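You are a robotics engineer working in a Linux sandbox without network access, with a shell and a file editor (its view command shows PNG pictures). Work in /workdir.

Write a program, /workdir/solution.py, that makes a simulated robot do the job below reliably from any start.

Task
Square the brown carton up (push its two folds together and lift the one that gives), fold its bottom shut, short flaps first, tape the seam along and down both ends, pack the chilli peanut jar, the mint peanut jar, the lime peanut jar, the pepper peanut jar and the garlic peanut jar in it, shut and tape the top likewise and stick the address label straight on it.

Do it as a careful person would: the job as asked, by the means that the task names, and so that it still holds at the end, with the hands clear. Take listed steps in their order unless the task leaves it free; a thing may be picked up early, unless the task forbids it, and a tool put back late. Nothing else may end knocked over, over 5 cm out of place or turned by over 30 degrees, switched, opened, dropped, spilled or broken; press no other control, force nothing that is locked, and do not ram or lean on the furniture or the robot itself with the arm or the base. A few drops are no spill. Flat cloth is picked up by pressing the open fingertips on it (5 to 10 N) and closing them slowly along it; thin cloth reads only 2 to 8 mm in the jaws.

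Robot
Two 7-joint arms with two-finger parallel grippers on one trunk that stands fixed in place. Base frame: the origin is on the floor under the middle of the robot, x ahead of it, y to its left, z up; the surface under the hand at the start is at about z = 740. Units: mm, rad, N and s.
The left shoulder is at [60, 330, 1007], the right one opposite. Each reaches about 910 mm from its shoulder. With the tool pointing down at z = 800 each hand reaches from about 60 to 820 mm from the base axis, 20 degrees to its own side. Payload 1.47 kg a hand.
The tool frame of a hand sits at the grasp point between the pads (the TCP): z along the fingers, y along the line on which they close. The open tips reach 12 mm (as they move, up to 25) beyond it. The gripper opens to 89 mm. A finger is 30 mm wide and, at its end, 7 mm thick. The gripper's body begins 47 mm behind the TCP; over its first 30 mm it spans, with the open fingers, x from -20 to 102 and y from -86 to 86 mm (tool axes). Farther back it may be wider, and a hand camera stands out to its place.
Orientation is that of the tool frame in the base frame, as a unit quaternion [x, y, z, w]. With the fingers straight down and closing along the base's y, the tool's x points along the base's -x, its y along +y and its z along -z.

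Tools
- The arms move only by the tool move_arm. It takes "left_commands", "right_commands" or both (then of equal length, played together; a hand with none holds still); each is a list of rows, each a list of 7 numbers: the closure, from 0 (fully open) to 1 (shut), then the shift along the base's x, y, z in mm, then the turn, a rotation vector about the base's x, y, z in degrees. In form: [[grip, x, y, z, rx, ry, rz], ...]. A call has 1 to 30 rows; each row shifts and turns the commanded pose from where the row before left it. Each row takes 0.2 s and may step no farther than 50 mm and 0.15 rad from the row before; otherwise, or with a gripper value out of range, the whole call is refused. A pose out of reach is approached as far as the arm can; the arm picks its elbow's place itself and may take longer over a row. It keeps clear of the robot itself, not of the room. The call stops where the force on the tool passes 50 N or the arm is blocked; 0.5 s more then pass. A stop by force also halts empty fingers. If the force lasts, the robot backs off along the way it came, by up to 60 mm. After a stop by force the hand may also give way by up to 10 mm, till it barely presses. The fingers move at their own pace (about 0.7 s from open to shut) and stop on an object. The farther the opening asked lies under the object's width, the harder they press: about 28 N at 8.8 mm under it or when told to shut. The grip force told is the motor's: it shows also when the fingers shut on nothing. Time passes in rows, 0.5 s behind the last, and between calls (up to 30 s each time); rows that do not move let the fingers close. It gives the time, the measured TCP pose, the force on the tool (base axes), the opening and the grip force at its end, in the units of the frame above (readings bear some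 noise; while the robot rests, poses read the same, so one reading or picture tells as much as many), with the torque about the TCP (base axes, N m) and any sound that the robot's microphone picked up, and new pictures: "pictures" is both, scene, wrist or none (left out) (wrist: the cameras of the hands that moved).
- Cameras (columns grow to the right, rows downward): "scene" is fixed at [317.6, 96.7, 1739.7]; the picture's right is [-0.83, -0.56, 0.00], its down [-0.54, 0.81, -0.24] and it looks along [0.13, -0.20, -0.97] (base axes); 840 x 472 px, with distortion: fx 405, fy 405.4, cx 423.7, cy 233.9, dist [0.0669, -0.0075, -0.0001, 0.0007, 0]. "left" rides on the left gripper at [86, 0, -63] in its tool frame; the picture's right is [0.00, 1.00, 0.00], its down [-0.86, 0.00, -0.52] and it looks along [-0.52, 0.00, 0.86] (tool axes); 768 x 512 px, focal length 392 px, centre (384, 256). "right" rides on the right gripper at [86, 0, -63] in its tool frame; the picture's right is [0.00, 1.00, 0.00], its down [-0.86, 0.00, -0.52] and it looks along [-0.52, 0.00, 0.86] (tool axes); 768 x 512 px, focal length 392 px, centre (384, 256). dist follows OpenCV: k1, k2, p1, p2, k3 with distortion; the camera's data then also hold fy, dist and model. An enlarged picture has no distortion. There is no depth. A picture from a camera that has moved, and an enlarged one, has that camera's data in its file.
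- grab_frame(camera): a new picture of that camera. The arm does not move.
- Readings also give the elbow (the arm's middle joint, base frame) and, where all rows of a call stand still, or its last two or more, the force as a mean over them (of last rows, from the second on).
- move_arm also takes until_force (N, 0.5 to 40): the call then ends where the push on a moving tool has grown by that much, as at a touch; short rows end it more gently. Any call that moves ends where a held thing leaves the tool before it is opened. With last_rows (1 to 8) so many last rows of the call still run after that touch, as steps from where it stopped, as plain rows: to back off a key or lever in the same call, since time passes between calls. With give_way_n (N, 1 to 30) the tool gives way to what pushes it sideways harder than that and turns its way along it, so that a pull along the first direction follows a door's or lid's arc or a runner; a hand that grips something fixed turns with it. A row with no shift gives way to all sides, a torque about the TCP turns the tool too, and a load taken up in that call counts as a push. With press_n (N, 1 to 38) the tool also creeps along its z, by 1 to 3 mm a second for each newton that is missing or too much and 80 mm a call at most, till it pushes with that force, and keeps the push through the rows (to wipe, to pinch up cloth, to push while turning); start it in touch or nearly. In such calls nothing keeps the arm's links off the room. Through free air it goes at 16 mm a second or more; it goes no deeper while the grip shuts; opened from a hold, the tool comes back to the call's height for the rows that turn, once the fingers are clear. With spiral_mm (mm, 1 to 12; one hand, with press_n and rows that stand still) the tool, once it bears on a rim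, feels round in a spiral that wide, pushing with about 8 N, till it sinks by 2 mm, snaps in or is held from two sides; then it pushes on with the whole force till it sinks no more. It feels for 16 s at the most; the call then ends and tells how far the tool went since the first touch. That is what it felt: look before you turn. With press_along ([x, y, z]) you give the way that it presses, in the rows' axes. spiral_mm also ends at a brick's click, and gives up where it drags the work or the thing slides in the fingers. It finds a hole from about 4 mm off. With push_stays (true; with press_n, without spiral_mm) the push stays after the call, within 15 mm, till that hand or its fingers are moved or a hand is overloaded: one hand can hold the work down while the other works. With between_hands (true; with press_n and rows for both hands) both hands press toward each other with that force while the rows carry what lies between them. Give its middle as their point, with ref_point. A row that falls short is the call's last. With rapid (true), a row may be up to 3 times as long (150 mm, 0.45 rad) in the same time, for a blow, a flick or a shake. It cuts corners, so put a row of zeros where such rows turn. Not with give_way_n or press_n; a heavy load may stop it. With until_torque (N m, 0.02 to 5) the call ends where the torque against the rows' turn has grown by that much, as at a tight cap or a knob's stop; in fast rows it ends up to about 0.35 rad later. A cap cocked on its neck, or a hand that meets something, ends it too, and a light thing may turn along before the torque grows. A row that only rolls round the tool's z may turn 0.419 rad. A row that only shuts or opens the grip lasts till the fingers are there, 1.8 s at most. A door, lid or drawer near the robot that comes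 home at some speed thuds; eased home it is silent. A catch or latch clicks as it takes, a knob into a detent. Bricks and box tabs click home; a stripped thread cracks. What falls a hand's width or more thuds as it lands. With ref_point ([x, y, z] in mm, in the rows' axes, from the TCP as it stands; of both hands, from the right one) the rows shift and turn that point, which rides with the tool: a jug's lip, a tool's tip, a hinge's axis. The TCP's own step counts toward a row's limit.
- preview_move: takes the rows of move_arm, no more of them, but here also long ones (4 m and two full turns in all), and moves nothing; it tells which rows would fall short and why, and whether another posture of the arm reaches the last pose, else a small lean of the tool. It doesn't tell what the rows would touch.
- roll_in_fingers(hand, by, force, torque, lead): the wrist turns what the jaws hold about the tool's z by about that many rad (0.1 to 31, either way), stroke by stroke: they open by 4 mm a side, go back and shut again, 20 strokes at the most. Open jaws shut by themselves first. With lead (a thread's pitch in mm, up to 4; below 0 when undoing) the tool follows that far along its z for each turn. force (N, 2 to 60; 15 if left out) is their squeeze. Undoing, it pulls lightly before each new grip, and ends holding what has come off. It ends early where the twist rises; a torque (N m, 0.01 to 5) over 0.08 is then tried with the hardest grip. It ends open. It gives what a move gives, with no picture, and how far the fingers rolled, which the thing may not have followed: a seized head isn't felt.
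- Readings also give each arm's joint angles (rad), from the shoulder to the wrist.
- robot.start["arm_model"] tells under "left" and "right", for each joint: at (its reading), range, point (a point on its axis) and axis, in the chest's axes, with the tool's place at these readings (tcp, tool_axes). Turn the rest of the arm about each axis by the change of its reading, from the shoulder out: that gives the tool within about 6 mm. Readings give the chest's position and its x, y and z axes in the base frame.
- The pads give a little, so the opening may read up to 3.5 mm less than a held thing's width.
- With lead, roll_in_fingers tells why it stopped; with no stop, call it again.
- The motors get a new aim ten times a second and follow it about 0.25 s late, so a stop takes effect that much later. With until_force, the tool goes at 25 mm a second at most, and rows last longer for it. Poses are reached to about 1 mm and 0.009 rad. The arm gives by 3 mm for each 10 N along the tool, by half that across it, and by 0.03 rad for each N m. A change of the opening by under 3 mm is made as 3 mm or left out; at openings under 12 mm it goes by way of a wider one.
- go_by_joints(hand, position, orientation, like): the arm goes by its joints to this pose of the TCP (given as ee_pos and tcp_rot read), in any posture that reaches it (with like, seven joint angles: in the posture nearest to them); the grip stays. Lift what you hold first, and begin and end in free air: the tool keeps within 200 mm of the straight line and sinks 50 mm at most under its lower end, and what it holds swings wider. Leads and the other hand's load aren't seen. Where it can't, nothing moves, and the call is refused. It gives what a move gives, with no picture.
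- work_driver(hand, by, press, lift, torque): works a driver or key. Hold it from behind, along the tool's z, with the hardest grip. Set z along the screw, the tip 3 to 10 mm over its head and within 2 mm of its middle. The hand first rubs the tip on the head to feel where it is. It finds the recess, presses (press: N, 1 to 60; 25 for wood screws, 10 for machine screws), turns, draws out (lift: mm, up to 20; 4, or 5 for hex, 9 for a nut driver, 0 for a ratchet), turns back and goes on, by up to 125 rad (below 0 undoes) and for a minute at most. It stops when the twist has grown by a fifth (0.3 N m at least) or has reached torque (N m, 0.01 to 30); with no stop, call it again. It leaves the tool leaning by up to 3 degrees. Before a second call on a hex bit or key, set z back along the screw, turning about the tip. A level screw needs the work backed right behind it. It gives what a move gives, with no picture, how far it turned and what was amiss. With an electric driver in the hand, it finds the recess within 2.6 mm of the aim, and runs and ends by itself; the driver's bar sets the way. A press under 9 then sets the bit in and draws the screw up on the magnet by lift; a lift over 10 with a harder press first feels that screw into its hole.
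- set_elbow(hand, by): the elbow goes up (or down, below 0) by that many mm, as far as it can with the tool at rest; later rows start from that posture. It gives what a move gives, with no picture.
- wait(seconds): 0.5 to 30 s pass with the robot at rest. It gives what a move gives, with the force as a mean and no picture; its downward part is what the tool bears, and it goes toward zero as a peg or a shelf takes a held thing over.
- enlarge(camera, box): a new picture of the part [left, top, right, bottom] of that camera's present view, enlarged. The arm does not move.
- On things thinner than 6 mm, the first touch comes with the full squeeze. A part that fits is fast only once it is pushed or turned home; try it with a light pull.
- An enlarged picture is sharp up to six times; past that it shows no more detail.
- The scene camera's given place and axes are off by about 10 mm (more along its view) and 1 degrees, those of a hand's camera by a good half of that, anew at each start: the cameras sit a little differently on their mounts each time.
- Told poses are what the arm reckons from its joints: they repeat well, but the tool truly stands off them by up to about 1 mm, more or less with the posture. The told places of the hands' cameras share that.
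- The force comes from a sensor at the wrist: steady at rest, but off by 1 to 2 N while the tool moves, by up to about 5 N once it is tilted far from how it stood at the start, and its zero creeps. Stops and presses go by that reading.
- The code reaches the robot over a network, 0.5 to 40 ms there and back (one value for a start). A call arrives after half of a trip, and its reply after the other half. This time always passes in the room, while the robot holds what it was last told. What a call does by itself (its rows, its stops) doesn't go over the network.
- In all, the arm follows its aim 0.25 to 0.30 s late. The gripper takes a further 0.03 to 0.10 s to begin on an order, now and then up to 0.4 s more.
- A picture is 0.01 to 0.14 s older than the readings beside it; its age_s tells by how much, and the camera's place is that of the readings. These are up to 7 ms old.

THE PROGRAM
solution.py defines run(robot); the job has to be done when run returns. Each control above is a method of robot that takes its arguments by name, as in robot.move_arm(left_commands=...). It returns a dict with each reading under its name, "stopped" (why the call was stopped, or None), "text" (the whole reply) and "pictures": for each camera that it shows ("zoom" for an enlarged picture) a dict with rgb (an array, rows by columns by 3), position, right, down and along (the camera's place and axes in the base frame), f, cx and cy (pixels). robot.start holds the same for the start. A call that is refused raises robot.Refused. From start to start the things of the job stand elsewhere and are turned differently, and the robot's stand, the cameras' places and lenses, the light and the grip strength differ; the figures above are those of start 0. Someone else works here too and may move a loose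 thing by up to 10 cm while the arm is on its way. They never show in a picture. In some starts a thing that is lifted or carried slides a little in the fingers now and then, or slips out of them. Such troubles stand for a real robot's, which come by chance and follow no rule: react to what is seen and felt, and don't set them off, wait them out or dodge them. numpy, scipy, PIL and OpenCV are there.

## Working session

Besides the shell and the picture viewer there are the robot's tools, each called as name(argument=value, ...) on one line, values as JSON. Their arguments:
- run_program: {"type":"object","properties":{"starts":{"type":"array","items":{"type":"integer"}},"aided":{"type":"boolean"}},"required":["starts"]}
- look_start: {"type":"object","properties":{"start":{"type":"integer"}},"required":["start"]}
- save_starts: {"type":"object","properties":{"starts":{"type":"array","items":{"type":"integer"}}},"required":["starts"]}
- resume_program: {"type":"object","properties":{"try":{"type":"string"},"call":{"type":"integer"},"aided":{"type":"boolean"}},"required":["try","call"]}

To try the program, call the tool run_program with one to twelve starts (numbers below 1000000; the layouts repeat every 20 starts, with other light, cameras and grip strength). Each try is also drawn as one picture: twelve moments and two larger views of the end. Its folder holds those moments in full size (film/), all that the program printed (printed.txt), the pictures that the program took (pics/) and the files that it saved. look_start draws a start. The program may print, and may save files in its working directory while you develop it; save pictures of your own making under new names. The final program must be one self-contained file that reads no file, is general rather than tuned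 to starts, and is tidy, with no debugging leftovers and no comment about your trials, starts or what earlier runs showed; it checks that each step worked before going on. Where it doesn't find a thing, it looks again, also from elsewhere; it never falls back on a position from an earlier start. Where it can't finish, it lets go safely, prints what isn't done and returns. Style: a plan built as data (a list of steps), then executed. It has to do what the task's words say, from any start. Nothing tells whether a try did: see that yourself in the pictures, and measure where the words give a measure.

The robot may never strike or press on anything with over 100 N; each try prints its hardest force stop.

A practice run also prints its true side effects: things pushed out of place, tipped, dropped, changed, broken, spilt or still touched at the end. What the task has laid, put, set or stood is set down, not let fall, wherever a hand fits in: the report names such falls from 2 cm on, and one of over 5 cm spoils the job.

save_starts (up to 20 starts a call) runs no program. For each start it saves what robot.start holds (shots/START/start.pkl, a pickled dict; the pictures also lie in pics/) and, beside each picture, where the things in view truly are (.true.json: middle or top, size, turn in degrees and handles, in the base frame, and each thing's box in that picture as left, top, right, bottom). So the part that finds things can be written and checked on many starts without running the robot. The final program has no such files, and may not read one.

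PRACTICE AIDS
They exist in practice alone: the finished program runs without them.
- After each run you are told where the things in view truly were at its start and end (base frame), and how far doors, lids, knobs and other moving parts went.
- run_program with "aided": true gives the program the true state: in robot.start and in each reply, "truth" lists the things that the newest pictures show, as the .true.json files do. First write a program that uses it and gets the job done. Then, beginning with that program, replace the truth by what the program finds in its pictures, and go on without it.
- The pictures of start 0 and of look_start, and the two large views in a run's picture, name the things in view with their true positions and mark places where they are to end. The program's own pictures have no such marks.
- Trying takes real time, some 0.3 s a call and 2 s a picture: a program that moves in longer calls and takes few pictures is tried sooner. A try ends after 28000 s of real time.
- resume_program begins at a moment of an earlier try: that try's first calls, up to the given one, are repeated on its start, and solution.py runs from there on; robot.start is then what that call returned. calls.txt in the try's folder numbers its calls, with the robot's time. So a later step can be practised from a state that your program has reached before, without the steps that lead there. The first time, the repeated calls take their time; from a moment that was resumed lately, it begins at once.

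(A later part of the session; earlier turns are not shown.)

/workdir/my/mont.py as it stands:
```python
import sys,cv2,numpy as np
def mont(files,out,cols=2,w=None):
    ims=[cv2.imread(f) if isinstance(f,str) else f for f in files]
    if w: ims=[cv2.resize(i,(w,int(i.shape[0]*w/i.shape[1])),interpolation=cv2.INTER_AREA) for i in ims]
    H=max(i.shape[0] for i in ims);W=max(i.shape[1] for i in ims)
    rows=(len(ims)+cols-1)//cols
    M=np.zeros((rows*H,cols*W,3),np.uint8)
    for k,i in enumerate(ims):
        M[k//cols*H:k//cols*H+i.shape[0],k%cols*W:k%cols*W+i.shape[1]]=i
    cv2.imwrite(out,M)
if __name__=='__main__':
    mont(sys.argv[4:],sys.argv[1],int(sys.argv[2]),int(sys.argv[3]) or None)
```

View /workdir/my/a.png

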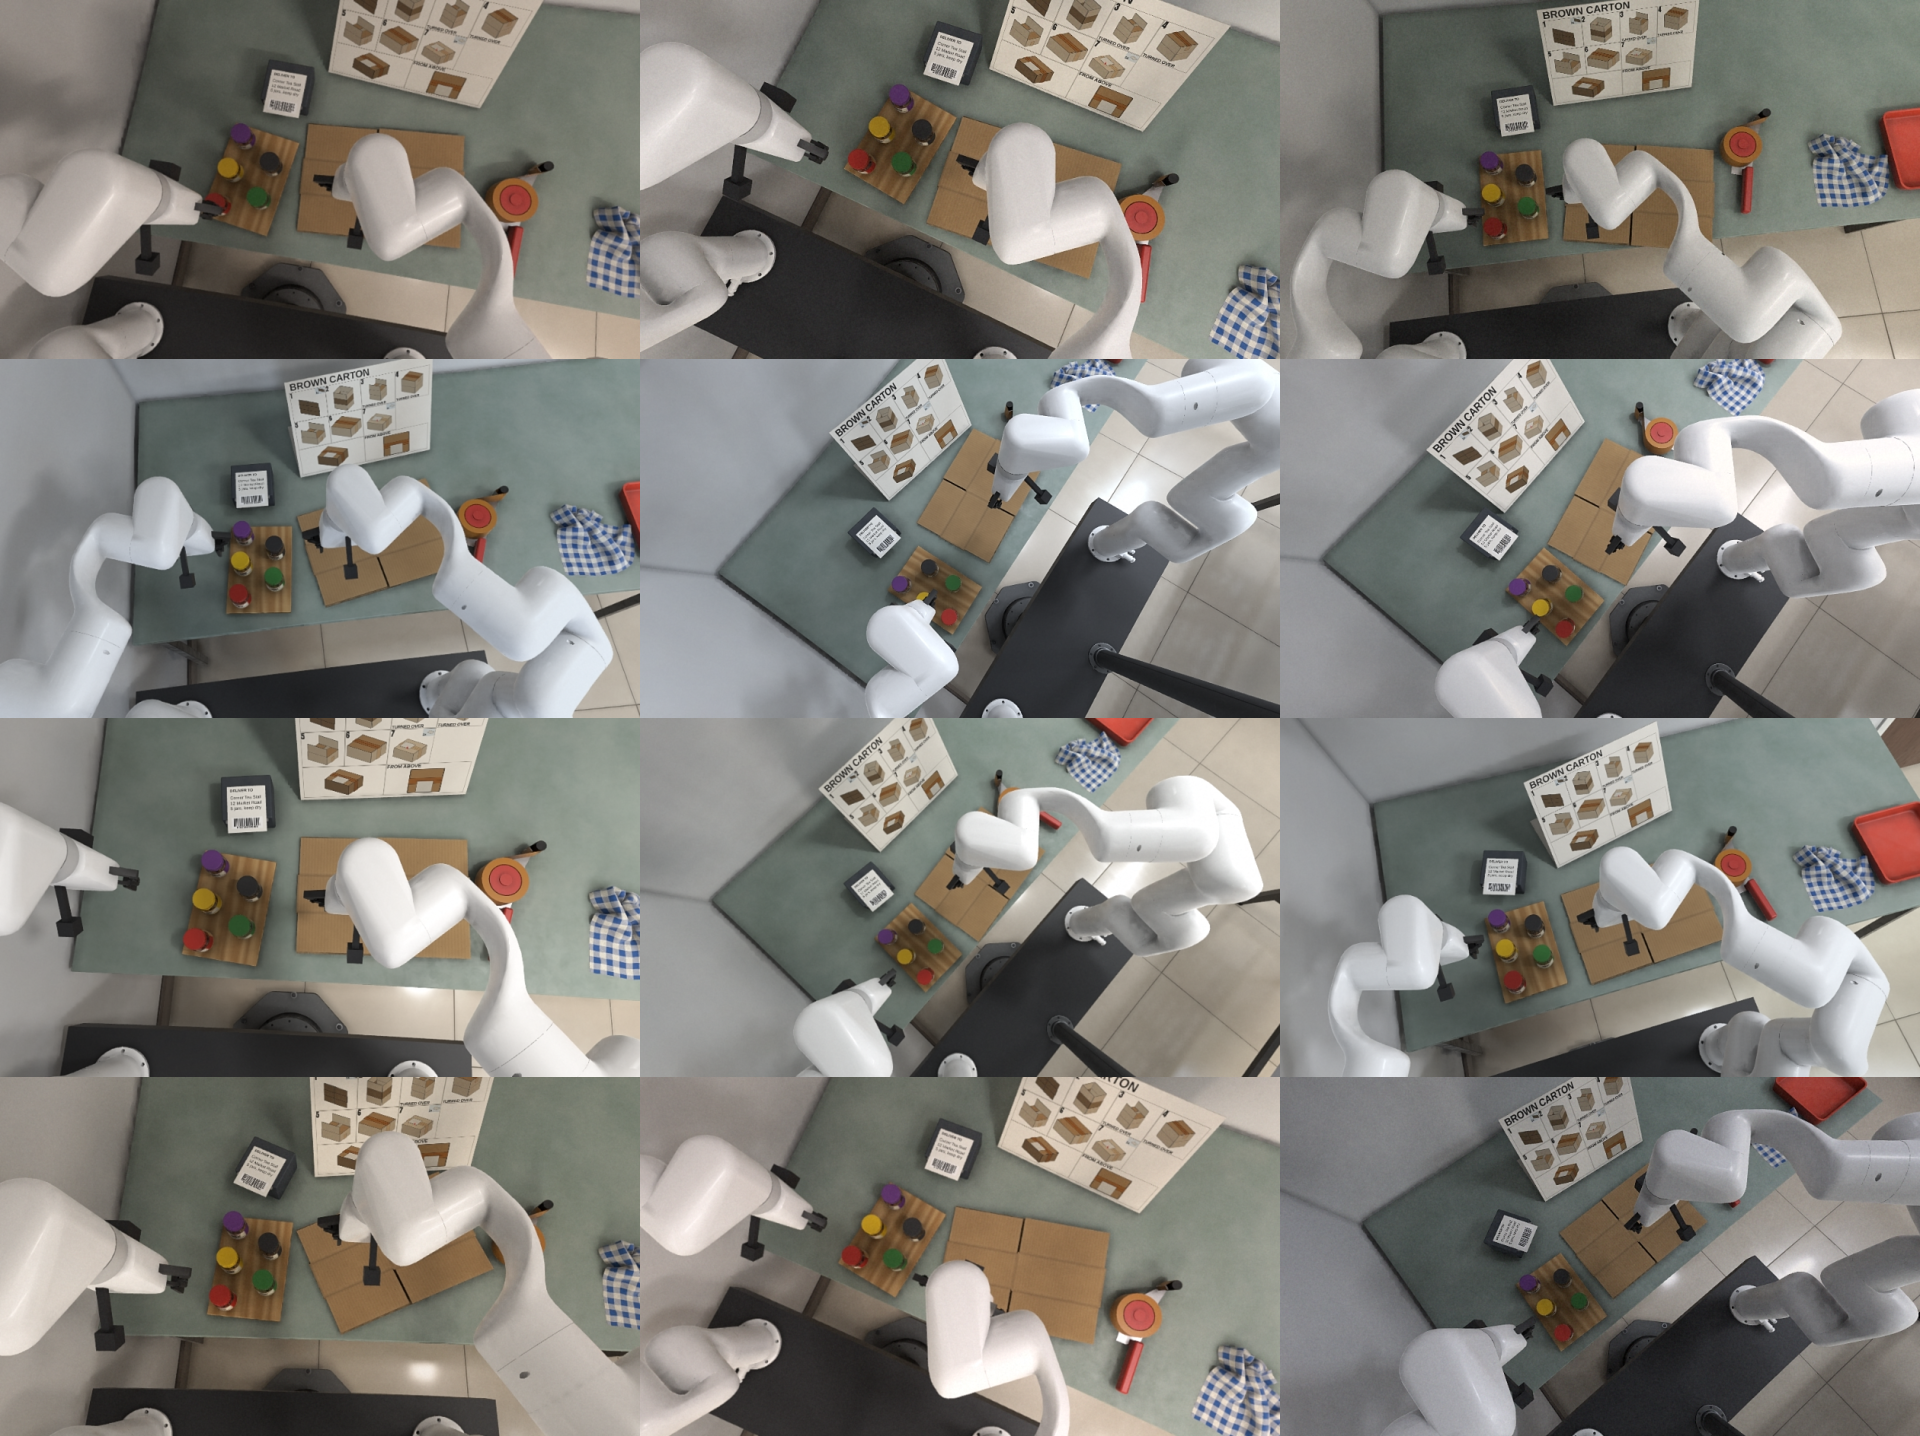

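```bash
cd /workdir; cat > my/base.py <<'E'
import numpy as np, cv2, json, pickle
from scipy.spatial.transform import Rotation as Rot

DOWN = np.diag([-1.0, 1.0, -1.0])
def rx(d): return Rot.from_euler('x', d, degrees=True).as_matrix()
def ry(d): return Rot.from_euler('y', d, degrees=True).as_matrix()
def rz(d): return Rot.from_euler('z', d, degrees=True).as_matrix()
def V(*a): return np.array(a, float)

class Bot:
    def __init__(s, robot):
        s.r = robot; s.last = robot.start
        s.grip = {h: 1 - robot.start[h + '_grip_width'] / 89 for h in ('left', 'right')}
        s.grip = {h: float(np.clip(g,0,1)) for h,g in s.grip.items()}
    def pos(s, h): return np.array(s.last[h + '_ee_pos'])
    def rot(s, h): return Rot.from_quat(s.last[h + '_tcp_rot']).as_matrix()
    def force(s, h): return np.array(s.last[h + '_contact_force'])
    def rows(s, h, way, step=45, turn=0.14):
        p, R = s.pos(h), s.rot(h); out = []
        for q, Q in way:
            q = p if q is None else np.array(q, float); Q = R if Q is None else Q
            rv = Rot.from_matrix(Q @ R.T).as_rotvec()
            n = int(max(1, np.ceil(np.linalg.norm(q - p) / step), np.ceil(np.linalg.norm(rv) / turn)))
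            out += [[s.grip[h], *((q - p) / n), *np.degrees(rv / n)]] * n
            p, R = q, Q
        return [[float(x) for x in r] for r in out]
    def go(s, left=None, right=None, step=45, turn=0.14, **kw):
        R = {h: s.rows(h, w, step, turn) for h, w in (('left', left), ('right', right)) if w}
        n = max(len(r) for r in R.values())
        for h in R: R[h] += [[s.grip[h]] + [0.0] * 6] * (n - len(R[h]))
        for i in range(0, n, 30):
            s.last = s.r.move_arm(**{h + '_commands': r[i:i + 30] for h, r in R.items()}, **kw)
            if s.last['stopped']: print('STOPPED', s.last['stopped']); break
        return s.last
    def show(s, tag=''):
        print(tag, *[f"{h[0]} p{s.pos(h)} F{s.force(h)} w{s.last[h+'_grip_width']}" for h in ('left', 'right')])
E
cat my/base.py > solution.py; cat >> solution.py <<'E'
def run(robot):
    b = Bot(robot)
    r = b.go(left=[(V(560,100,1000),DOWN)], right=[(V(480,-520,1000),DOWN)], pictures='both')
    print(r['text']); print(r.keys()); print(json.dumps(r.get('truth')))
    robot.enlarge(camera='right', box=[130,0,640,340])
    r = b.go(left=[(V(600,100,900),DOWN)], right=[(V(600,-200,1000),ry(-20)@DOWN)], pictures='both')
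    print(r['text']); print(json.dumps(r.get('truth')))
    robot.enlarge(camera='right', box=[130,0,640,340])
    robot.enlarge(camera='right', box=[130,20,400,200])
    robot.enlarge(camera='right', box=[360,20,640,200])
    robot.enlarge(camera='right', box=[130,150,400,330])
    robot.enlarge(camera='right', box=[360,150,640,330])
E
```

```text
(no output)
```

run_program(starts=[15], aided=true)

```text
start 15: the program ran to its end; ended at 5 s after 8 calls; force stops 0; side effects: none; picture: runs/002_start15/film.png
truly, at the start (base frame, mm): brown carton middle [475.0, -125.0, 742.0], turned -90.0 degrees; chilli peanut jar middle [373.0, 166.0, 788.0], turned -99.0 degrees; brown carton inside top [430.0, -125.0, 838.0], turned -90.0 degrees; mint peanut jar middle [419.0, 74.0, 788.0], turned -90.0 degrees; lime peanut jar middle [465.0, 166.0, 788.0], turned -81.0 degrees; pepper peanut jar middle [511.0, 74.0, 788.0], turned -99.0 degrees; garlic peanut jar middle [557.0, 166.0, 788.0], turned -90.0 degrees; address label middle [669.0, 85.0, 815.0], turned -90.0 degrees; brown carton left bottom flap middle [380.0, -105.0, 749.0], turned to 0.0 degrees (shut 90.0, open 0.0); brown carton front bottom flap middle [376.0, -125.0, 742.0], turned to 0.0 degrees (shut 90.0, open 0.0); brown carton left wall middle [475.0, -105.0, 749.0], turned to 2.0 degrees (shut 90.0, open 0.0); jar board middle [465.0, 120.0, 745.0], turned -90.0 degrees; brown carton back bottom flap middle [376.0, -315.0, 752.0], turned to 0.0 degrees (shut 90.0, open 0.0); brown carton back wall middle [475.0, -315.0, 752.0], turned to 178.0 degrees (shut 90.0, open 0.0); brown carton left top flap middle [570.0, -105.0, 749.0], turned to 0.0 degrees (shut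 90.0, open 0.0); brown carton front top flap middle [574.0, -125.0, 742.0], turned to 0.0 degrees (shut 90.0, open 0.0)
truly, at the end (base frame, mm): brown carton middle [475.0, -125.0, 742.0], turned -90.0 degrees; chilli peanut jar middle [373.0, 166.0, 788.0], turned -99.0 degrees; brown carton inside top [430.0, -125.0, 838.0], turned -90.0 degrees; mint peanut jar middle [419.0, 74.0, 788.0], turned -90.0 degrees; lime peanut jar middle [465.0, 166.0, 788.0], turned -81.0 degrees; pepper peanut jar middle [511.0, 74.0, 788.0], turned -99.0 degrees; garlic peanut jar middle [557.0, 166.0, 788.0], turned -90.0 degrees; address label middle [669.0, 85.0, 815.0], turned -90.0 degrees; label feeder middle [695.0, 85.0, 777.0], turned -90.0 degrees; jar board middle [465.0, 120.0, 745.0], turned -90.0 degrees; brown carton left top flap middle [570.0, -105.0, 749.0], turned to 0.0 degrees (shut 90.0, open 0.0); brown carton front top flap middle [574.0, -125.0, 742.0], turned to 0.0 degrees (shut 90.0, open 0.0); brown carton back top flap middle [574.0, -315.0, 752.0], turned to 0.0 degrees (shut 90.0, open 0.0); brown carton left wall middle [475.0, -105.0, 749.0], turned to 2.0 degrees (shut 90.0, open 0.0); leaflet middle [845.0, -220.0, 873.0], turned -90.0 degrees; brown carton back wall middle [475.0, -315.0, 752.0], turned to 178.0 degrees (shut 90.0, open 0.0)
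truly, parts that move: brown carton left bottom flap turns from 90 (shut) to 0 (open) degrees: 0 at the start, 0 to 0 on the way, 0 at the end; brown carton front bottom flap turns from 90 (shut) to 0 (open) degrees: 0 at the start, 0 to 0 on the way, 0 at the end; brown carton left wall turns from 90 (shut) to 0 (open) degrees: 2 at the start, 2 to 2 on the way, 2 at the end; brown carton back bottom flap turns from 90 (shut) to 0 (open) degrees: 0 at the start, 0 to 0 on the way, 0 at the end; brown carton back wall turns from 90 (shut) to 0 (open) degrees: 178 at the start, 178 to 178 on the way, 178 at the end; brown carton left top flap turns from 90 (shut) to 0 (open) degrees: 0 at the start, 0 to 0 on the way, 0 at the end; brown carton front top flap turns from 90 (shut) to 0 (open) degrees: 0 at the start, 0 to 0 on the way, 0 at the end; brown carton right wall turns from 90 (shut) to 0 (open) degrees: 2 at the start, 2 to 2 on the way, 2 at the end
43.0]}, {"name": "chilli peanut jar", "centre": [373.0, 166.0, 788.0], "size": [52.0, 52.0, 76.0], "yaw": -99.0, "tilt": 0, "foot_top_z": [750.0, 826.0]}, {"name": "brown carton inside", "top": [430.0, -125.0, 838.0], "size": [218.0, 178.0], "yaw": -90.0}, {"name": "mint peanut jar", "centre": [419.0, 74.0, 788.0], "size": [52.0, 52.0, 76.0], "yaw": -90.0, "tilt": 0, "foot_top_z": [750.0, 826.0]}, {"name": "lime peanut jar", "centre": [465.0, 166.0, 788.0], "size": [52.0, 52.0, 76.0], "yaw": -81.0, "tilt": 0, "foot_top_z": [750.0, 826.0]}, {"name": "pepper peanut jar", "centre": [511.0, 74.0, 788.0], "size": [52.0, 52.0, 76.0], "yaw": -99.0, "tilt": 0, "foot_top_z": [750.0, 826.0]}, {"name": "garlic peanut jar", "centre": [557.0, 166.0, 788.0], "size": [52.0, 52.0, 76.0], "yaw": -90.0, "tilt": 0, "foot_top_z": [750.0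, 826.0]}, {"name": "address label", "centre": [669.0, 85.0, 815.0], "size": [91.0, 114.0, 0.0], "yaw": -90.0, "tilt": 0, "foot_top_z": [814.0, 816.0]}, {"name": "label feeder", "centre": [695.0, 85.0, 777.0], "size": [120.0, 118.0, 75.0], "yaw": -90.0, "tilt": 0, "foot_top_z": [740.0, 815.0]}, {"name": "jar board", "centre": [465.0, 120.0, 745.0], "size": [180.0, 260.0, 10.0], "yaw": -90.0, "tilt": 0, "foot_top_z": [740.0, 750.0]}, {"name": "brown carton left top flap", "centre": [570.0, -105.0, 749.0], "handles": [[610.0, -105.0, 749.0]], "moves": "turns", "axis": [0.0, 1.0, -0.03], "pivot": [522.0, -105.0, 749.0], "now": 0.0, "shut_open": [90.0, 0.0]}, {"name": "brown carton front top flap", "centre": [574.0, -125.0, 742.0], "handles": [[614.0, -125.0, 742.0]], "moves": "turns", "axis": [0.0, -1.0, 0.0], "pivot": [526.0, -125.0, 742.0], "now": 0.0, "shut_open": [90.0, 0.0]}, {"name": "brown carton back top flap", "centre": [574.0, -315.0, 752.0], "handles": [[614.0, -315.0, 752.0]], "moves": "turns", "axis": [0.0, 1.0, 0.0], "pivot": [526.0, -315.0, 752.0], "now": 0.0, "shut_open": [90.0, 0.0]}, {"name": "brown carton left wall", "centre": [475.0, -105.0, 749.0], "moves": "turns", "axis": [-1.0, 0.0, 0.0], "pivot": [475.0, -200.0, 751.0], "now": 2.0, "shut_open": [90.0, 0.0]}, {"name": "brown carton right top flap", "centre": [570.0, -335.0, 745.0], "handles": [[610.0, -335.0, 745.0]], "moves": "turns", "axis": [0.0, -1.0, 0.03], "pivot": [522.0, -335.0, 745.0], "now": -0.0, "shut_open": [90.0, 0.0]}, {"name": "leaflet", "centre": [845.0, -220.0, 873.0], "size": [420.0, 193.0, 265.0], "yaw": -90.0, "tilt": 0, "foot_top_z": [740.0, 1005.0]}]
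```

```bash
cd /workdir; ls -R runs/002_start15; cat runs/002_start15/calls.txt; cat runs/002_start15/printed.txt | cut -c1-6000
```

```text
runs/002_start15:
calls.txt
film
film.png
pics
printed.txt
solution.py

runs/002_start15/film:
00_0s.png
01_0s.png
02_3s.png
03_3s.png
04_3s.png
05_3s.png
06_5s.png
07_5s.png
08_5s.png
09_5s.png
10_5s.png
11_5s.png

runs/002_start15/pics:
000_left.json
000_left.png
000_right.json
000_right.png
000_scene.json
000_scene.png
001_left.json
001_left.png
001_right.json
001_right.png
001_scene.json
001_scene.png
002_zoom.json
002_zoom.png
003_left.json
003_left.png
003_right.json
003_right.png
003_scene.json
003_scene.png
004_zoom.json
004_zoom.png
005_zoom.json
005_zoom.png
006_zoom.json
006_zoom.png
007_zoom.json
007_zoom.png
008_zoom.json
008_zoom.png
1 2.6 s move_arm
2 2.7 s enlarge
3 4.9 s move_arm
4 5.0 s enlarge
5 5.0 s enlarge
6 5.0 s enlarge
7 5.1 s enlarge
8 5.1 s enlarge
time: 2.6
left_ee_pos: [560.1, 100.2, 999.5]
left_tcp_rot: [0.0, 1.0, 0.0, 0.0]
left_contact_force: [-0.1, 0.2, -0.4]
left_wrist_torque: [-0.03, -0.02, 0.0]
left_grip_width: 88.8
left_finger_force: 0.1
left_joint angles: [0.433, 0.255, -0.002, 1.628, 0.0, 1.26, -2.71]
left_elbow: [172.9, 277.9, 1277.2]
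right_ee_pos: [480.8, -519.7, 1000.1]
right_tcp_rot: [-0.002, 1.0, 0.002, 0.0]
right_contact_force: [0.1, 0.5, 0.0]
right_wrist_torque: [-0.05, 0.02, 0.02]
right_grip_width: 88.8
right_finger_force: 0.0
right_joint angles: [1.312, -0.826, -1.312, 1.936, -0.791, 1.504, -2.964]
right_elbow: [56.2, -542.2, 1214.9]
left joints allow a turn about the tool's z of: [0.349, -5.934]
right joints allow a turn about the tool's z of: [6.283, -0.175]
chest position: [0.1, 0.1, 1007.1]
chest axes: [[1.0, 0.0, 0.0], [0.0, 1.0, -0.0001], [0.0, 0.0001, 1.0]]
dict_keys(['stopped', 'text', 'time', 'left_ee_pos', 'left_tcp_rot', 'left_contact_force', 'left_wrist_torque', 'left_grip_width', 'left_finger_force', 'left_joint angles', 'left_elbow', 'right_ee_pos', 'right_tcp_rot', 'right_contact_force', 'right_wrist_torque', 'right_grip_width', 'right_finger_force', 'right_joint angles', 'right_elbow', "left joints allow a turn about the tool's z of", "right joints allow a turn about the tool's z of", 'chest position', 'chest axes', 'truth', 'pictures'])
[{"name": "brown carton", "centre": [475.0, -125.0, 742.0], "size": [230.0, 101.0, 4.0], "yaw": -90.0, "tilt": 0, "foot_top_z": [740.0, 743.0]}, {"name": "chilli peanut jar", "centre": [373.0, 166.0, 788.0], "size": [52.0, 52.0, 76.0], "yaw": -99.0, "tilt": 0, "foot_top_z": [750.0, 826.0]}, {"name": "brown carton inside", "top": [430.0, -125.0, 838.0], "size": [218.0, 178.0], "yaw": -90.0}, {"name": "mint peanut jar", "centre": [419.0, 74.0, 788.0], "size": [52.0, 52.0, 76.0], "yaw": -90.0, "tilt": 0, "foot_top_z": [750.0, 826.0]}, {"name": "lime peanut jar", "centre": [465.0, 166.0, 788.0], "size": [52.0, 52.0, 76.0], "yaw": -81.0, "tilt": 0, "foot_top_z": [750.0, 826.0]}, {"name": "pepper peanut jar", "centre": [511.0, 74.0, 788.0], "size": [52.0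, 52.0, 76.0], "yaw": -99.0, "tilt": 0, "foot_top_z": [750.0, 826.0]}, {"name": "garlic peanut jar", "centre": [557.0, 166.0, 788.0], "size": [52.0, 52.0, 76.0], "yaw": -90.0, "tilt": 0, "foot_top_z": [750.0, 826.0]}, {"name": "address label", "centre": [669.0, 85.0, 815.0], "size": [91.0, 114.0, 0.0], "yaw": -90.0, "tilt": 0, "foot_top_z": [814.0, 816.0]}, {"name": "red tape gun", "centre": [505.0, -535.0, 769.0], "size": [307.0, 125.0, 58.0], "yaw": 0.0, "tilt": 0, "foot_top_z": [740.0, 798.0], "handles": [[411.0, -552.0, 769.0]]}, {"name": "label feeder", "centre": [695.0, 85.0, 777.0], "size": [120.0, 118.0, 75.0], "yaw": -90.0, "tilt": 0, "foot_top_z": [740.0, 815.0]}, {"name": "jar board", "centre": [465.0, 120.0, 745.0], "size": [180.0, 260.0, 10.0], "yaw": -90.0, "tilt": 0, "foot_top_z": [740.0, 750.0]}, {"name": "brown carton right wall", "centre": [475.0, -335.0, 745.0], "moves": "turns", "axis": [-1.0, 0.0, 0.0], "pivot": [475.0, -240.0, 743.0], "now": 2.0, "shut_open": [90.0, 0.0]}, {"name": "brown carton back wall", "centre": [475.0, -315.0, 752.0], "moves": "turns", "axis": [-1.0, 0.0, 0.0], "pivot": [475.0, -430.0, 750.0], "now": 178.0, "shut_open": [90.0, 0.0]}, {"name": "brown carton left top flap", "centre": [570.0, -105.0, 749.0], "handles": [[610.0, -105.0, 749.0]], "moves": "turns", "axis": [0.0, 1.0, -0.03], "pivot": [522.0, -105.0, 749.0], "now": 0.0, "shut_open": [90.0, 0.0]}, {"name": "brown carton right top flap", "centre": [570.0, -335.0, 745.0], "handles": [[610.0, -335.0, 745.0]], "moves": "turns", "axis": [0.0, -1.0, 0.03], "pivot": [522.0, -335.0, 745.0], "now": -0.0, "shut_open": [90.0, 0.0]}, {"name": "brown carton right bottom flap", "centre": [380.0, -335.0, 745.0], "handles": [[340.0, -304.0, 744.0]], "moves": "turns", "axis": [0.0, 1.0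, -0.03], "pivot": [428.0, -335.0, 745.0], "now": -0.0, "shut_open": [90.0, 0.0]}]
time: 4.9
left_ee_pos: [599.6, 99.8, 900.0]
left_tcp_rot: [0.0, 1.0, 0.0, 0.0]
left_contact_force: [0.0, 0.0, -0.1]
left_wrist_torque: [-0.01, 0.01, 0.0]
left_grip_width: 88.8
left_finger_force: 0.0
left_joint angles: [0.4, 0.449, 0.005, 1.637, -0.002, 1.056, -2.737]
left_elbow: [221.0, 262.2, 1247.9]
right_ee_pos: [599.7, -199.8, 1000.6]
right_tcp_rot: [0.003, 0.985, -0.002, 0.172]
right_contact_force: [0.6, -0.5, -0.2]
right_wrist_torque: [0.05, 0.05, 0.02]
right_grip_width: 88.8
right_finger_force: 0.1
right_joint angles: [2.026, -0.522, -1.548, 1.96, -0.815, 0.993, -2.344]
right_elbow: [171.0, -437.1, 1262.0]
left joints allow a turn about the tool's z of: [0.349, -6.283]
right joints allow a turn about the tool's z of: [5.76, -0.873]
chest position: [0.2, -0.1, 1007.1]
chest axes: [[1.0, 0.0, -0.0001], [0.0, 1.0, 0.0001], [0.0001, -0.0001, 1.0]]
[{"name": "brown carton", "centre": [475.0, -125.0, 742.0], "size": [230.0, 101.0, 4.0], "yaw": -90.0, "tilt": 0, "foot_top_z": [740.0, 743.0]}, {"name": "chilli peanut jar", "centre": [373.0, 166.0, 788.0], "size": [52.0, 52.0, 76.0], "yaw": -99.0, "tilt": 0, "foot_top_z": [750.0, 826.0]}, {"name": "brown carton inside", "top": [430.0, -125.0, 838.0], "size": [218.0, 178.0], "yaw": -90.0}, {"name": "mint peanut jar", "centre": [419.0, 74.0, 788.0], "size": [52.0, 52.0, 76.0], "yaw": -90.0, "tilt": 0, "foot_top_z": [750.0, 826.0]}, {"name": "lime peanut jar", "centre": [465.0, 166.0, 788.0], "size": [52.0, 52.0, 76.0], "yaw": -81.0, "tilt": 0, "foot_top_z": [750.0, 826.0]}, {"name": "pepper peanut jar", "centre": [511.0, 74.0, 788.0], "size": [52.0, 52.0, 76.0], "yaw": -99.0, "tilt": 0, "foot_top_z": [750.0, 826.0]}, {"name": "garlic peanut jar",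 "centre": [557.0, 166.0, 788.0], "size": [52.0, 52.0, 76.0], "yaw": -90.0, "tilt": 0, "foot_top_z": [750.0, 826.0]}, {"name": "address label", "centre": [669.0, 85.0, 815.0], "size": [91.0, 114.0, 0.0], "yaw": -90.0, "tilt": 0, "foot_top_z": [814.0, 816.0]}, {"name": "label feeder", "centre": [695.0, 85.0, 777.0], "size": [120.0, 118.0, 75.0], "yaw": -90.0, "tilt": 0, "foot_top_z": [740.0, 815.0]}, {"name": "jar board", "centre": [465.0, 120.0, 745.0], "size": [180.0, 260.0, 10.0], "yaw": -90.0, "tilt": 0, "foot_top_z": [740.0, 750.0]}, {"name": "brown carton left top flap", "centre": [570.0, -105.0, 749.0], "handles": [[610.0, -105.0, 749.0]], "moves": "turns", "axis": [0.0, 1.0, -0.03], "pivot": [522.0, -105.0, 749.0], "now": 0.0, "shut_open": [90.0, 0.0]}, {"name": "brown carton front top flap", "centre": [574.0, -125.0, 742.0], "handles": [[614.0, -125.0, 742.0]], "moves": "turns", "axis": [0.0, -1.0, 0.0], "pivot": [526.0, -125.0, 742.0], "now": 0.0, "shut_open": [90.0, 0.0]}, {"name": "brown carton back top flap", "centre": [574.0, -315.0, 752.0], "handles": [[614.0, -315.0, 752.0]], "moves": "turns", "axis": [0.0, 1.0, 0.0], "pivot": [526.0, -315.0, 752.0], "now": 0.0, "shut_open": [90.0, 0.0]}, {"name": "brown carton left wall", "centre": [475.0, -105.0, 749.0], "moves": "turns", "axis": [-1.0, 0.0, 0.0], "pivot": [475.0, -200.0, 751.0], "now": 2.0, "shut_open": [90.0, 0.0]}, {"name": "brown carton right top flap", "centre": [570.0, -335.0, 745.0], "handles": [[610.0, -335.0, 745.0]], "moves": "turns", "axis": [0.0, -1.0, 0.03], "pivot": [522.0, -335.0, 745.0], "now": -0.0, "shut_open": [90.0, 0.0]}, {"name": "leaflet", "centre": [845.0, -220.0, 873.0], "size": [420.0, 193.0, 265.0], "yaw": -90.0, "tilt": 0, "foot_top_z": [740.0, 1005.0]}]
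```

View /workdir/runs/002_start15/film.png

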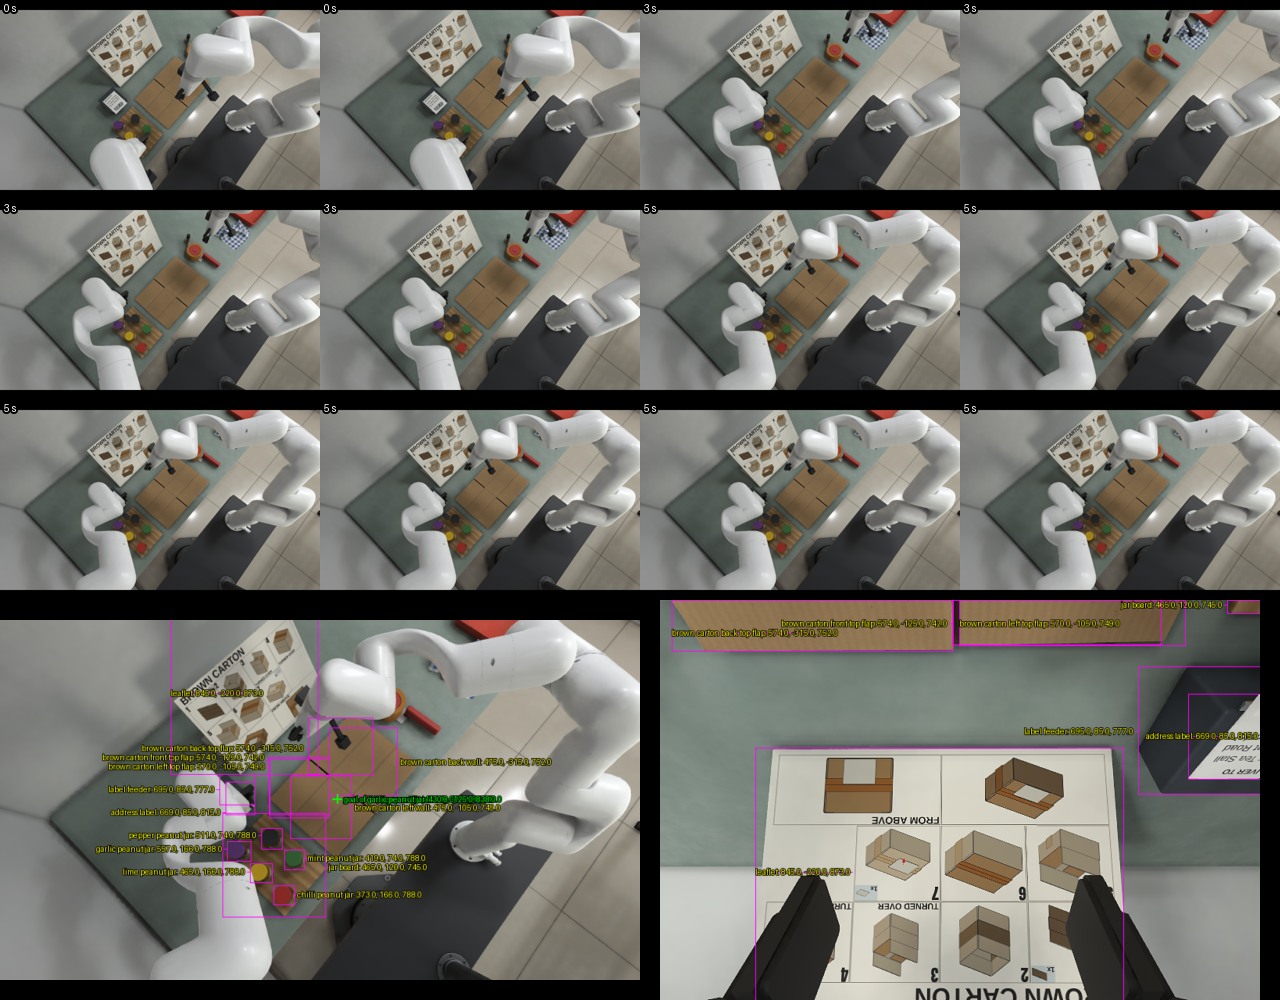

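View /workdir/runs/002_start15/pics/002_zoom.png

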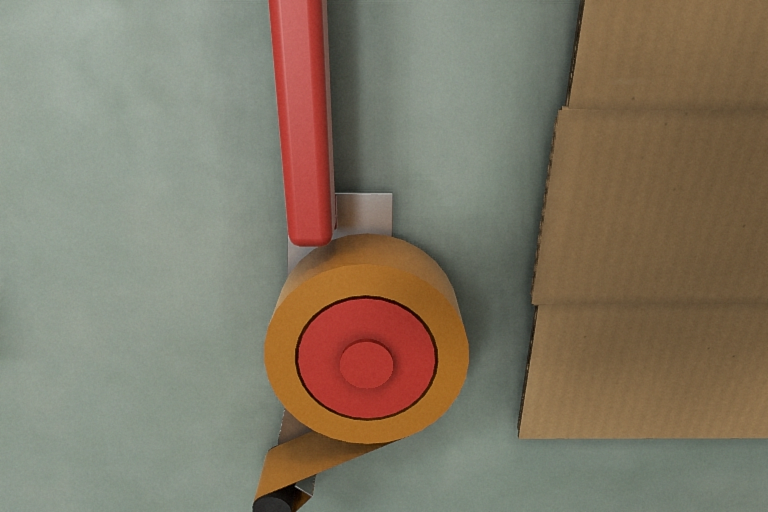

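View /workdir/runs/002_start15/pics/003_left.png

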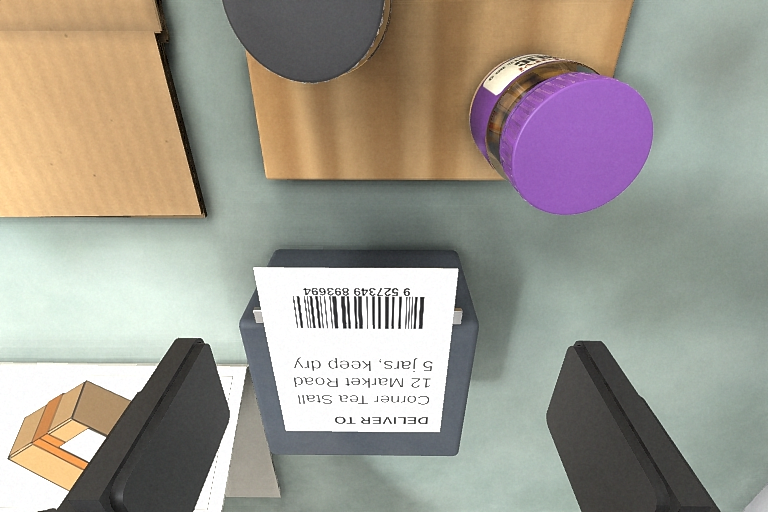

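```bash
cd /workdir; cat >> my/base.py <<'E'

CAM = V(86, 0, -63)
def cam_pose(target, dist, yaw, pitch):
    """tool pose whose camera looks at target; pitch = angle of view from straight down, toward heading yaw"""
    R = rz(yaw) @ ry(-(pitch - 31.15)) @ DOWN
    al = R @ V(-0.517, 0, 0.856)
    return np.array(target) - al * dist - R @ CAM, R
E
cat my/base.py > solution.py; cat >> solution.py <<'E'
def run(robot):
    b = Bot(robot)
    r = b.go(left=[(V(400,300,1050),DOWN)], right=[cam_pose(V(810,-220,860),380,0,60)], pictures='wrist')
    robot.enlarge(camera='right', box=[130,60,640,400])
    r = b.go(right=[(V(450,-400,1000),DOWN),cam_pose(V(520,-535,790),330,0,0)], pictures='wrist')
    robot.enlarge(camera='right', box=[234,270,534,470])
    r = b.go(right=[cam_pose(V(620,-560,790),260,0,0)], pictures='wrist')
    robot.enlarge(camera='right', box=[264,176,504,336])
    r = b.go(right=[cam_pose(V(620,-560,770),260,-70,45)], pictures='wrist')
    robot.enlarge(camera='right', box=[234,156,534,356])
    r = b.go(right=[cam_pose(V(620,-560,770),260,0,0)], pictures='none')
    b.show()
    p,R=cam_pose(V(620,-560,770),260,90,45)
    r = robot.go_by_joints(hand='right',position=list(p),orientation=list(Rot.from_matrix(R).as_quat())); b.last=r
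    print(r['text'])
    robot.grab_frame(camera='right')
    robot.enlarge(camera='right', box=[234,156,534,356])
    robot.grab_frame(camera='scene')
E
```

```text
(no output)
```

run_program(starts=[15], aided=true)

```text
start 15: the program ran to its end; ended at 17 s after 13 calls; force stops 0; side effects: none; picture: runs/003_start15/film.png
truly, at the start (base frame, mm): brown carton middle [475.0, -125.0, 742.0], turned -90.0 degrees; chilli peanut jar middle [373.0, 166.0, 788.0], turned -99.0 degrees; brown carton inside top [430.0, -125.0, 838.0], turned -90.0 degrees; mint peanut jar middle [419.0, 74.0, 788.0], turned -90.0 degrees; lime peanut jar middle [465.0, 166.0, 788.0], turned -81.0 degrees; pepper peanut jar middle [511.0, 74.0, 788.0], turned -99.0 degrees; garlic peanut jar middle [557.0, 166.0, 788.0], turned -90.0 degrees; address label middle [669.0, 85.0, 815.0], turned -90.0 degrees; brown carton left bottom flap middle [380.0, -105.0, 749.0], turned to 0.0 degrees (shut 90.0, open 0.0); brown carton front bottom flap middle [376.0, -125.0, 742.0], turned to 0.0 degrees (shut 90.0, open 0.0); brown carton left wall middle [475.0, -105.0, 749.0], turned to 2.0 degrees (shut 90.0, open 0.0); jar board middle [465.0, 120.0, 745.0], turned -90.0 degrees; brown carton back bottom flap middle [376.0, -315.0, 752.0], turned to 0.0 degrees (shut 90.0, open 0.0); brown carton back wall middle [475.0, -315.0, 752.0], turned to 178.0 degrees (shut 90.0, open 0.0); brown carton left top flap middle [570.0, -105.0, 749.0], turned to 0.0 degrees (shut 90.0, open 0.0); brown carton front top flap middle [574.0, -125.0, 742.0], turned to 0.0 degrees (shut 90.0, open 0.0)
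truly, at the end (base frame, mm): brown carton middle [475.0, -125.0, 742.0], turned -90.0 degrees; chilli peanut jar middle [373.0, 166.0, 788.0], turned -99.0 degrees; brown carton inside top [430.0, -125.0, 838.0], turned -90.0 degrees; mint peanut jar middle [419.0, 74.0, 788.0], turned -90.0 degrees; lime peanut jar middle [465.0, 166.0, 788.0], turned -81.0 degrees; pepper peanut jar middle [511.0, 74.0, 788.0], turned -99.0 degrees; garlic peanut jar middle [557.0, 166.0, 788.0], turned -90.0 degrees; address label middle [669.0, 85.0, 815.0], turned -90.0 degrees; red tape gun middle [505.0, -535.0, 769.0], turned 0.0 degrees; napkin middle [456.0, -829.0, 755.0], its own corners [[482.0, -804.0, 740.0], [526.0, -864.0, 759.0], [470.0, -960.0, 741.0], [345.0, -739.0, 741.0]], 38% lying open; brown carton right top flap middle [570.0, -335.0, 745.0], turned to -0.0 degrees (shut 90.0, open 0.0); jar board middle [465.0, 120.0, 745.0], turned -90.0 degrees; brown carton back top flap middle [574.0, -315.0, 752.0], turned to 0.0 degrees (shut 90.0, open 0.0); brown carton right wall middle [475.0, -335.0, 745.0], turned to 2.0 degrees (shut 90.0, open 0.0); brown carton back wall middle [475.0, -315.0, 752.0], turned to 178.0 degrees (shut 90.0, open 0.0); brown carton right bottom flap middle [380.0, -335.0, 745.0], turned to -0.0 degrees (shut 90.0, open 0.0)
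truly, parts that move: brown carton left bottom flap turns from 90 (shut) to 0 (open) degrees: 0 at the start, 0 to 0 on the way, 0 at the end; brown carton front bottom flap turns from 90 (shut) to 0 (open) degrees: 0 at the start, 0 to 0 on the way, 0 at the end; brown carton left wall turns from 90 (shut) to 0 (open) degrees: 2 at the start, 2 to 2 on the way, 2 at the end; brown carton back bottom flap turns from 90 (shut) to 0 (open) degrees: 0 at the start, 0 to 0 on the way, 0 at the end; brown carton back wall turns from 90 (shut) to 0 (open) degrees: 178 at the start, 178 to 178 on the way, 178 at the end; brown carton left top flap turns from 90 (shut) to 0 (open) degrees: 0 at the start, 0 to 0 on the way, 0 at the end; brown carton front top flap turns from 90 (shut) to 0 (open) degrees: 0 at the start, 0 to 0 on the way, 0 at the end; brown carton back top flap turns from 90 (shut) to 0 (open) degrees: 0 at the start, 0 to 0 on the way, 0 at the end
 l p[ 399.6  299.6 1050. ] F[-0.1  0.3  0. ] w88.8 r p[ 638.5 -537.2  928. ] F[-0.4  0.1 -0.3] w88.8
time: 16.7
left_ee_pos: [399.6, 299.5, 1049.9]
left_tcp_rot: [0.0, 1.0, 0.0, 0.0]
left_contact_force: [0.0, 0.0, 0.1]
left_wrist_torque: [-0.01, 0.0, 0.0]
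left_grip_width: 88.8
left_finger_force: 0.0
left_joint angles: [0.368, -0.485, -0.222, 2.25, -0.105, 1.368, -2.95]
left_elbow: [-21.1, 373.9, 1290.2]
right_ee_pos: [620.3, -644.9, 912.8]
right_tcp_rot: [-0.7, 0.703, 0.087, 0.087]
right_contact_force: [0.0, 0.2, 0.1]
right_wrist_torque: [-0.04, 0.01, -0.01]
right_grip_width: 88.8
right_finger_force: 0.0
right_joint angles: [2.021, -1.159, -1.845, 0.969, -0.84, 1.642, 1.382]
right_elbow: [224.9, -554.7, 1112.0]
the left forearm leant on something, up to 11 N
chest position: [0.1, -0.2, 1007.1]
chest axes: [[1.0, 0.0, 0.0], [0.0, 1.0, 0.0002], [0.0, -0.0002, 1.0]]
```

```bash
cd /workdir/runs/003_start15; ls pics; cat calls.txt; python3 - <<'E'
import cv2
i=cv2.imread('pics/002_zoom.png'); cv2.imwrite('/workdir/my/a.png',cv2.resize(cv2.rotate(i,cv2.ROTATE_180),None,fx=2,fy=2,interpolation=cv2.INTER_CUBIC))
E
python3 ../../my/mont.py ../../my/b.png 2 0 pics/003_right.png pics/004_zoom.png pics/006_zoom.png pics/008_zoom.png pics/009_right.png pics/010_zoom.png
```

```text
000_left.json
000_left.png
000_right.json
000_right.png
000_scene.json
000_scene.png
001_left.json
001_left.png
001_right.json
001_right.png
002_zoom.json
002_zoom.png
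003_right.json
003_right.png
004_zoom.json
004_zoom.png
005_right.json
005_right.png
007_zoom.json
007_zoom.png
008_right.json
008_right.png
009_zoom.json
009_zoom.png
014_right.json
014_right.png
015_zoom.json
015_zoom.png
016_scene.json
016_scene.png
1 1.8 s move_arm
2 1.9 s enlarge
3 4.8 s move_arm
4 4.9 s enlarge
5 5.9 s move_arm
6 5.9 s enlarge
7 8.7 s move_arm
8 8.8 s enlarge
9 11.2 s move_arm
10 16.7 s go_by_joints
11 16.7 s grab_frame
12 16.8 s enlarge
13 16.8 s grab_frame[ WARN:0@0.032] global loadsave.cpp:275 findDecoder imread_('pics/006_zoom.png'): can't open/read file: check file path/integrity
[ WARN:0@0.032] global loadsave.cpp:275 findDecoder imread_('pics/008_zoom.png'): can't open/read file: check file path/integrity
[ WARN:0@0.032] global loadsave.cpp:275 findDecoder imread_('pics/009_right.png'): can't open/read file: check file path/integrity
[ WARN:0@0.032] global loadsave.cpp:275 findDecoder imread_('pics/010_zoom.png'): can't open/read file: check file path/integrity
Traceback (most recent call last):
  File "/workdir/runs/003_start15/../../my/mont.py", line 12, in <module>
    mont(sys.argv[4:],sys.argv[1],int(sys.argv[2]),int(sys.argv[3]) or None)
    ~~~~^^^^^^^^^^^^^^^^^^^^^^^^^^^^^^^^^^^^^^^^^^^^^^^^^^^^^^^^^^^^^^^^^^^^
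  File "/workdir/runs/003_start15/../../my/mont.py", line 5, in mont
    H=max(i.shape[0] for i in ims);W=max(i.shape[1] for i in ims)
  File "/workdir/runs/003_start15/../../my/mont.py", line 5, in <genexpr>
    H=max(i.shape[0] for i in ims);W=max(i.shape[1] for i in ims)
          ^^^^^^^
AttributeError: 'NoneType' object has no attribute 'shape'
```

View /workdir/my/a.png

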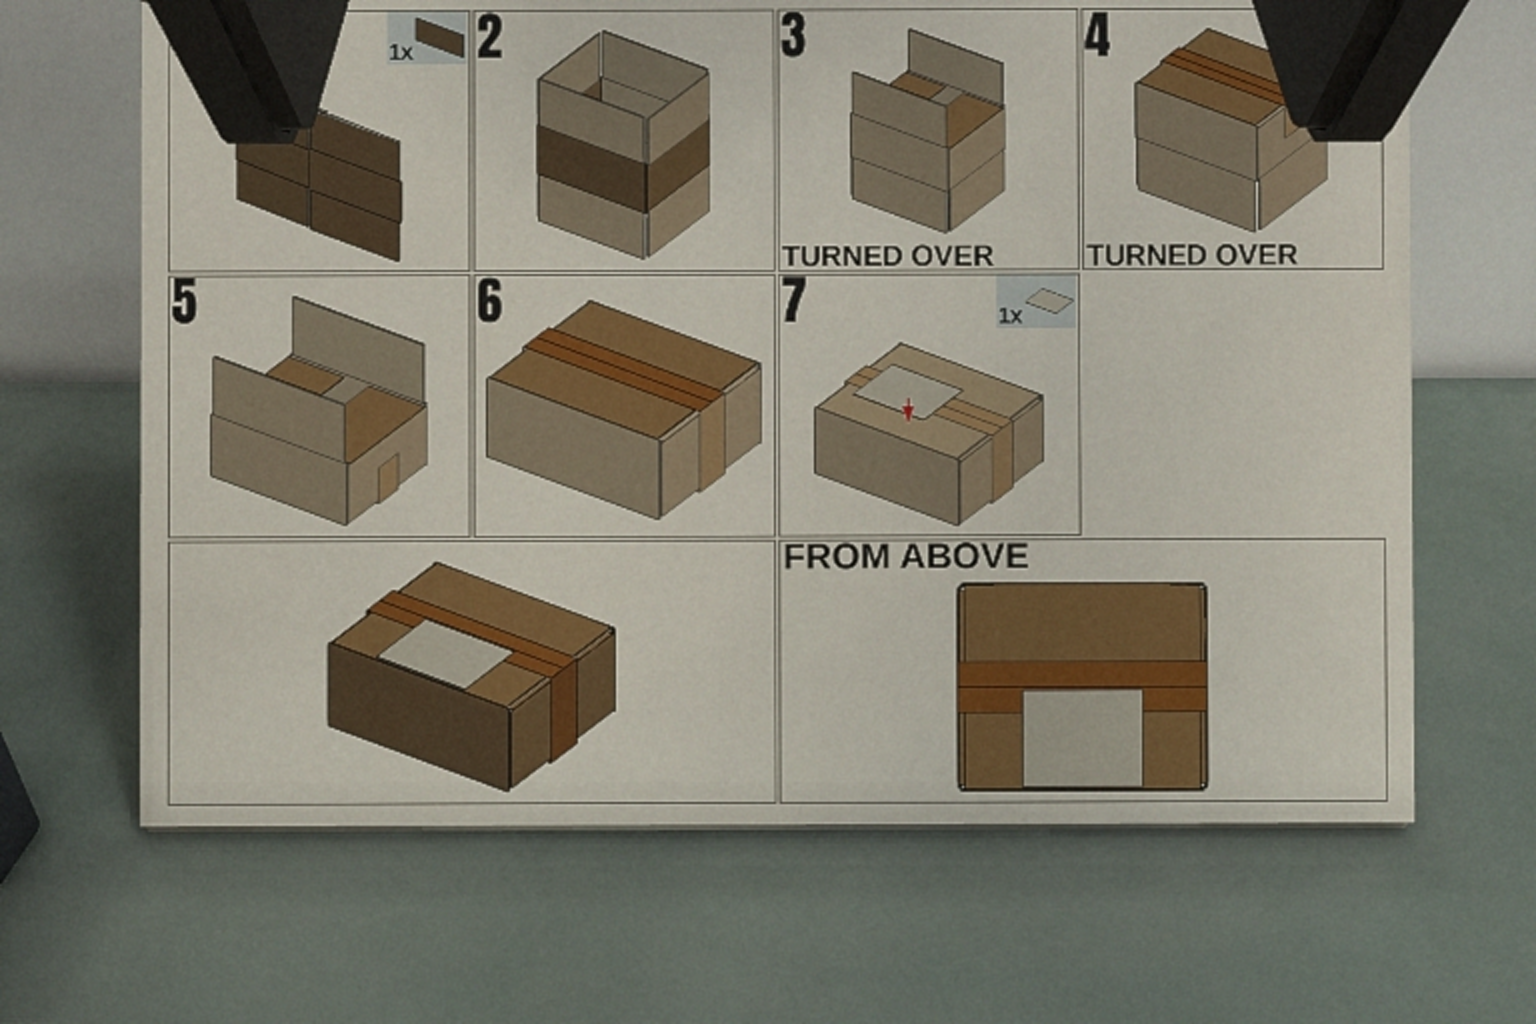

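View /workdir/my/b.png

```text
The path /workdir/my/b.png does not exist. Please provide a valid path.
```

```bash
cd /workdir/runs/003_start15; python3 ../../my/mont.py ../../my/b.png 2 0 pics/003_right.png pics/004_zoom.png pics/007_zoom.png pics/009_zoom.png pics/014_right.png pics/015_zoom.png
```

```text
(no output)
```

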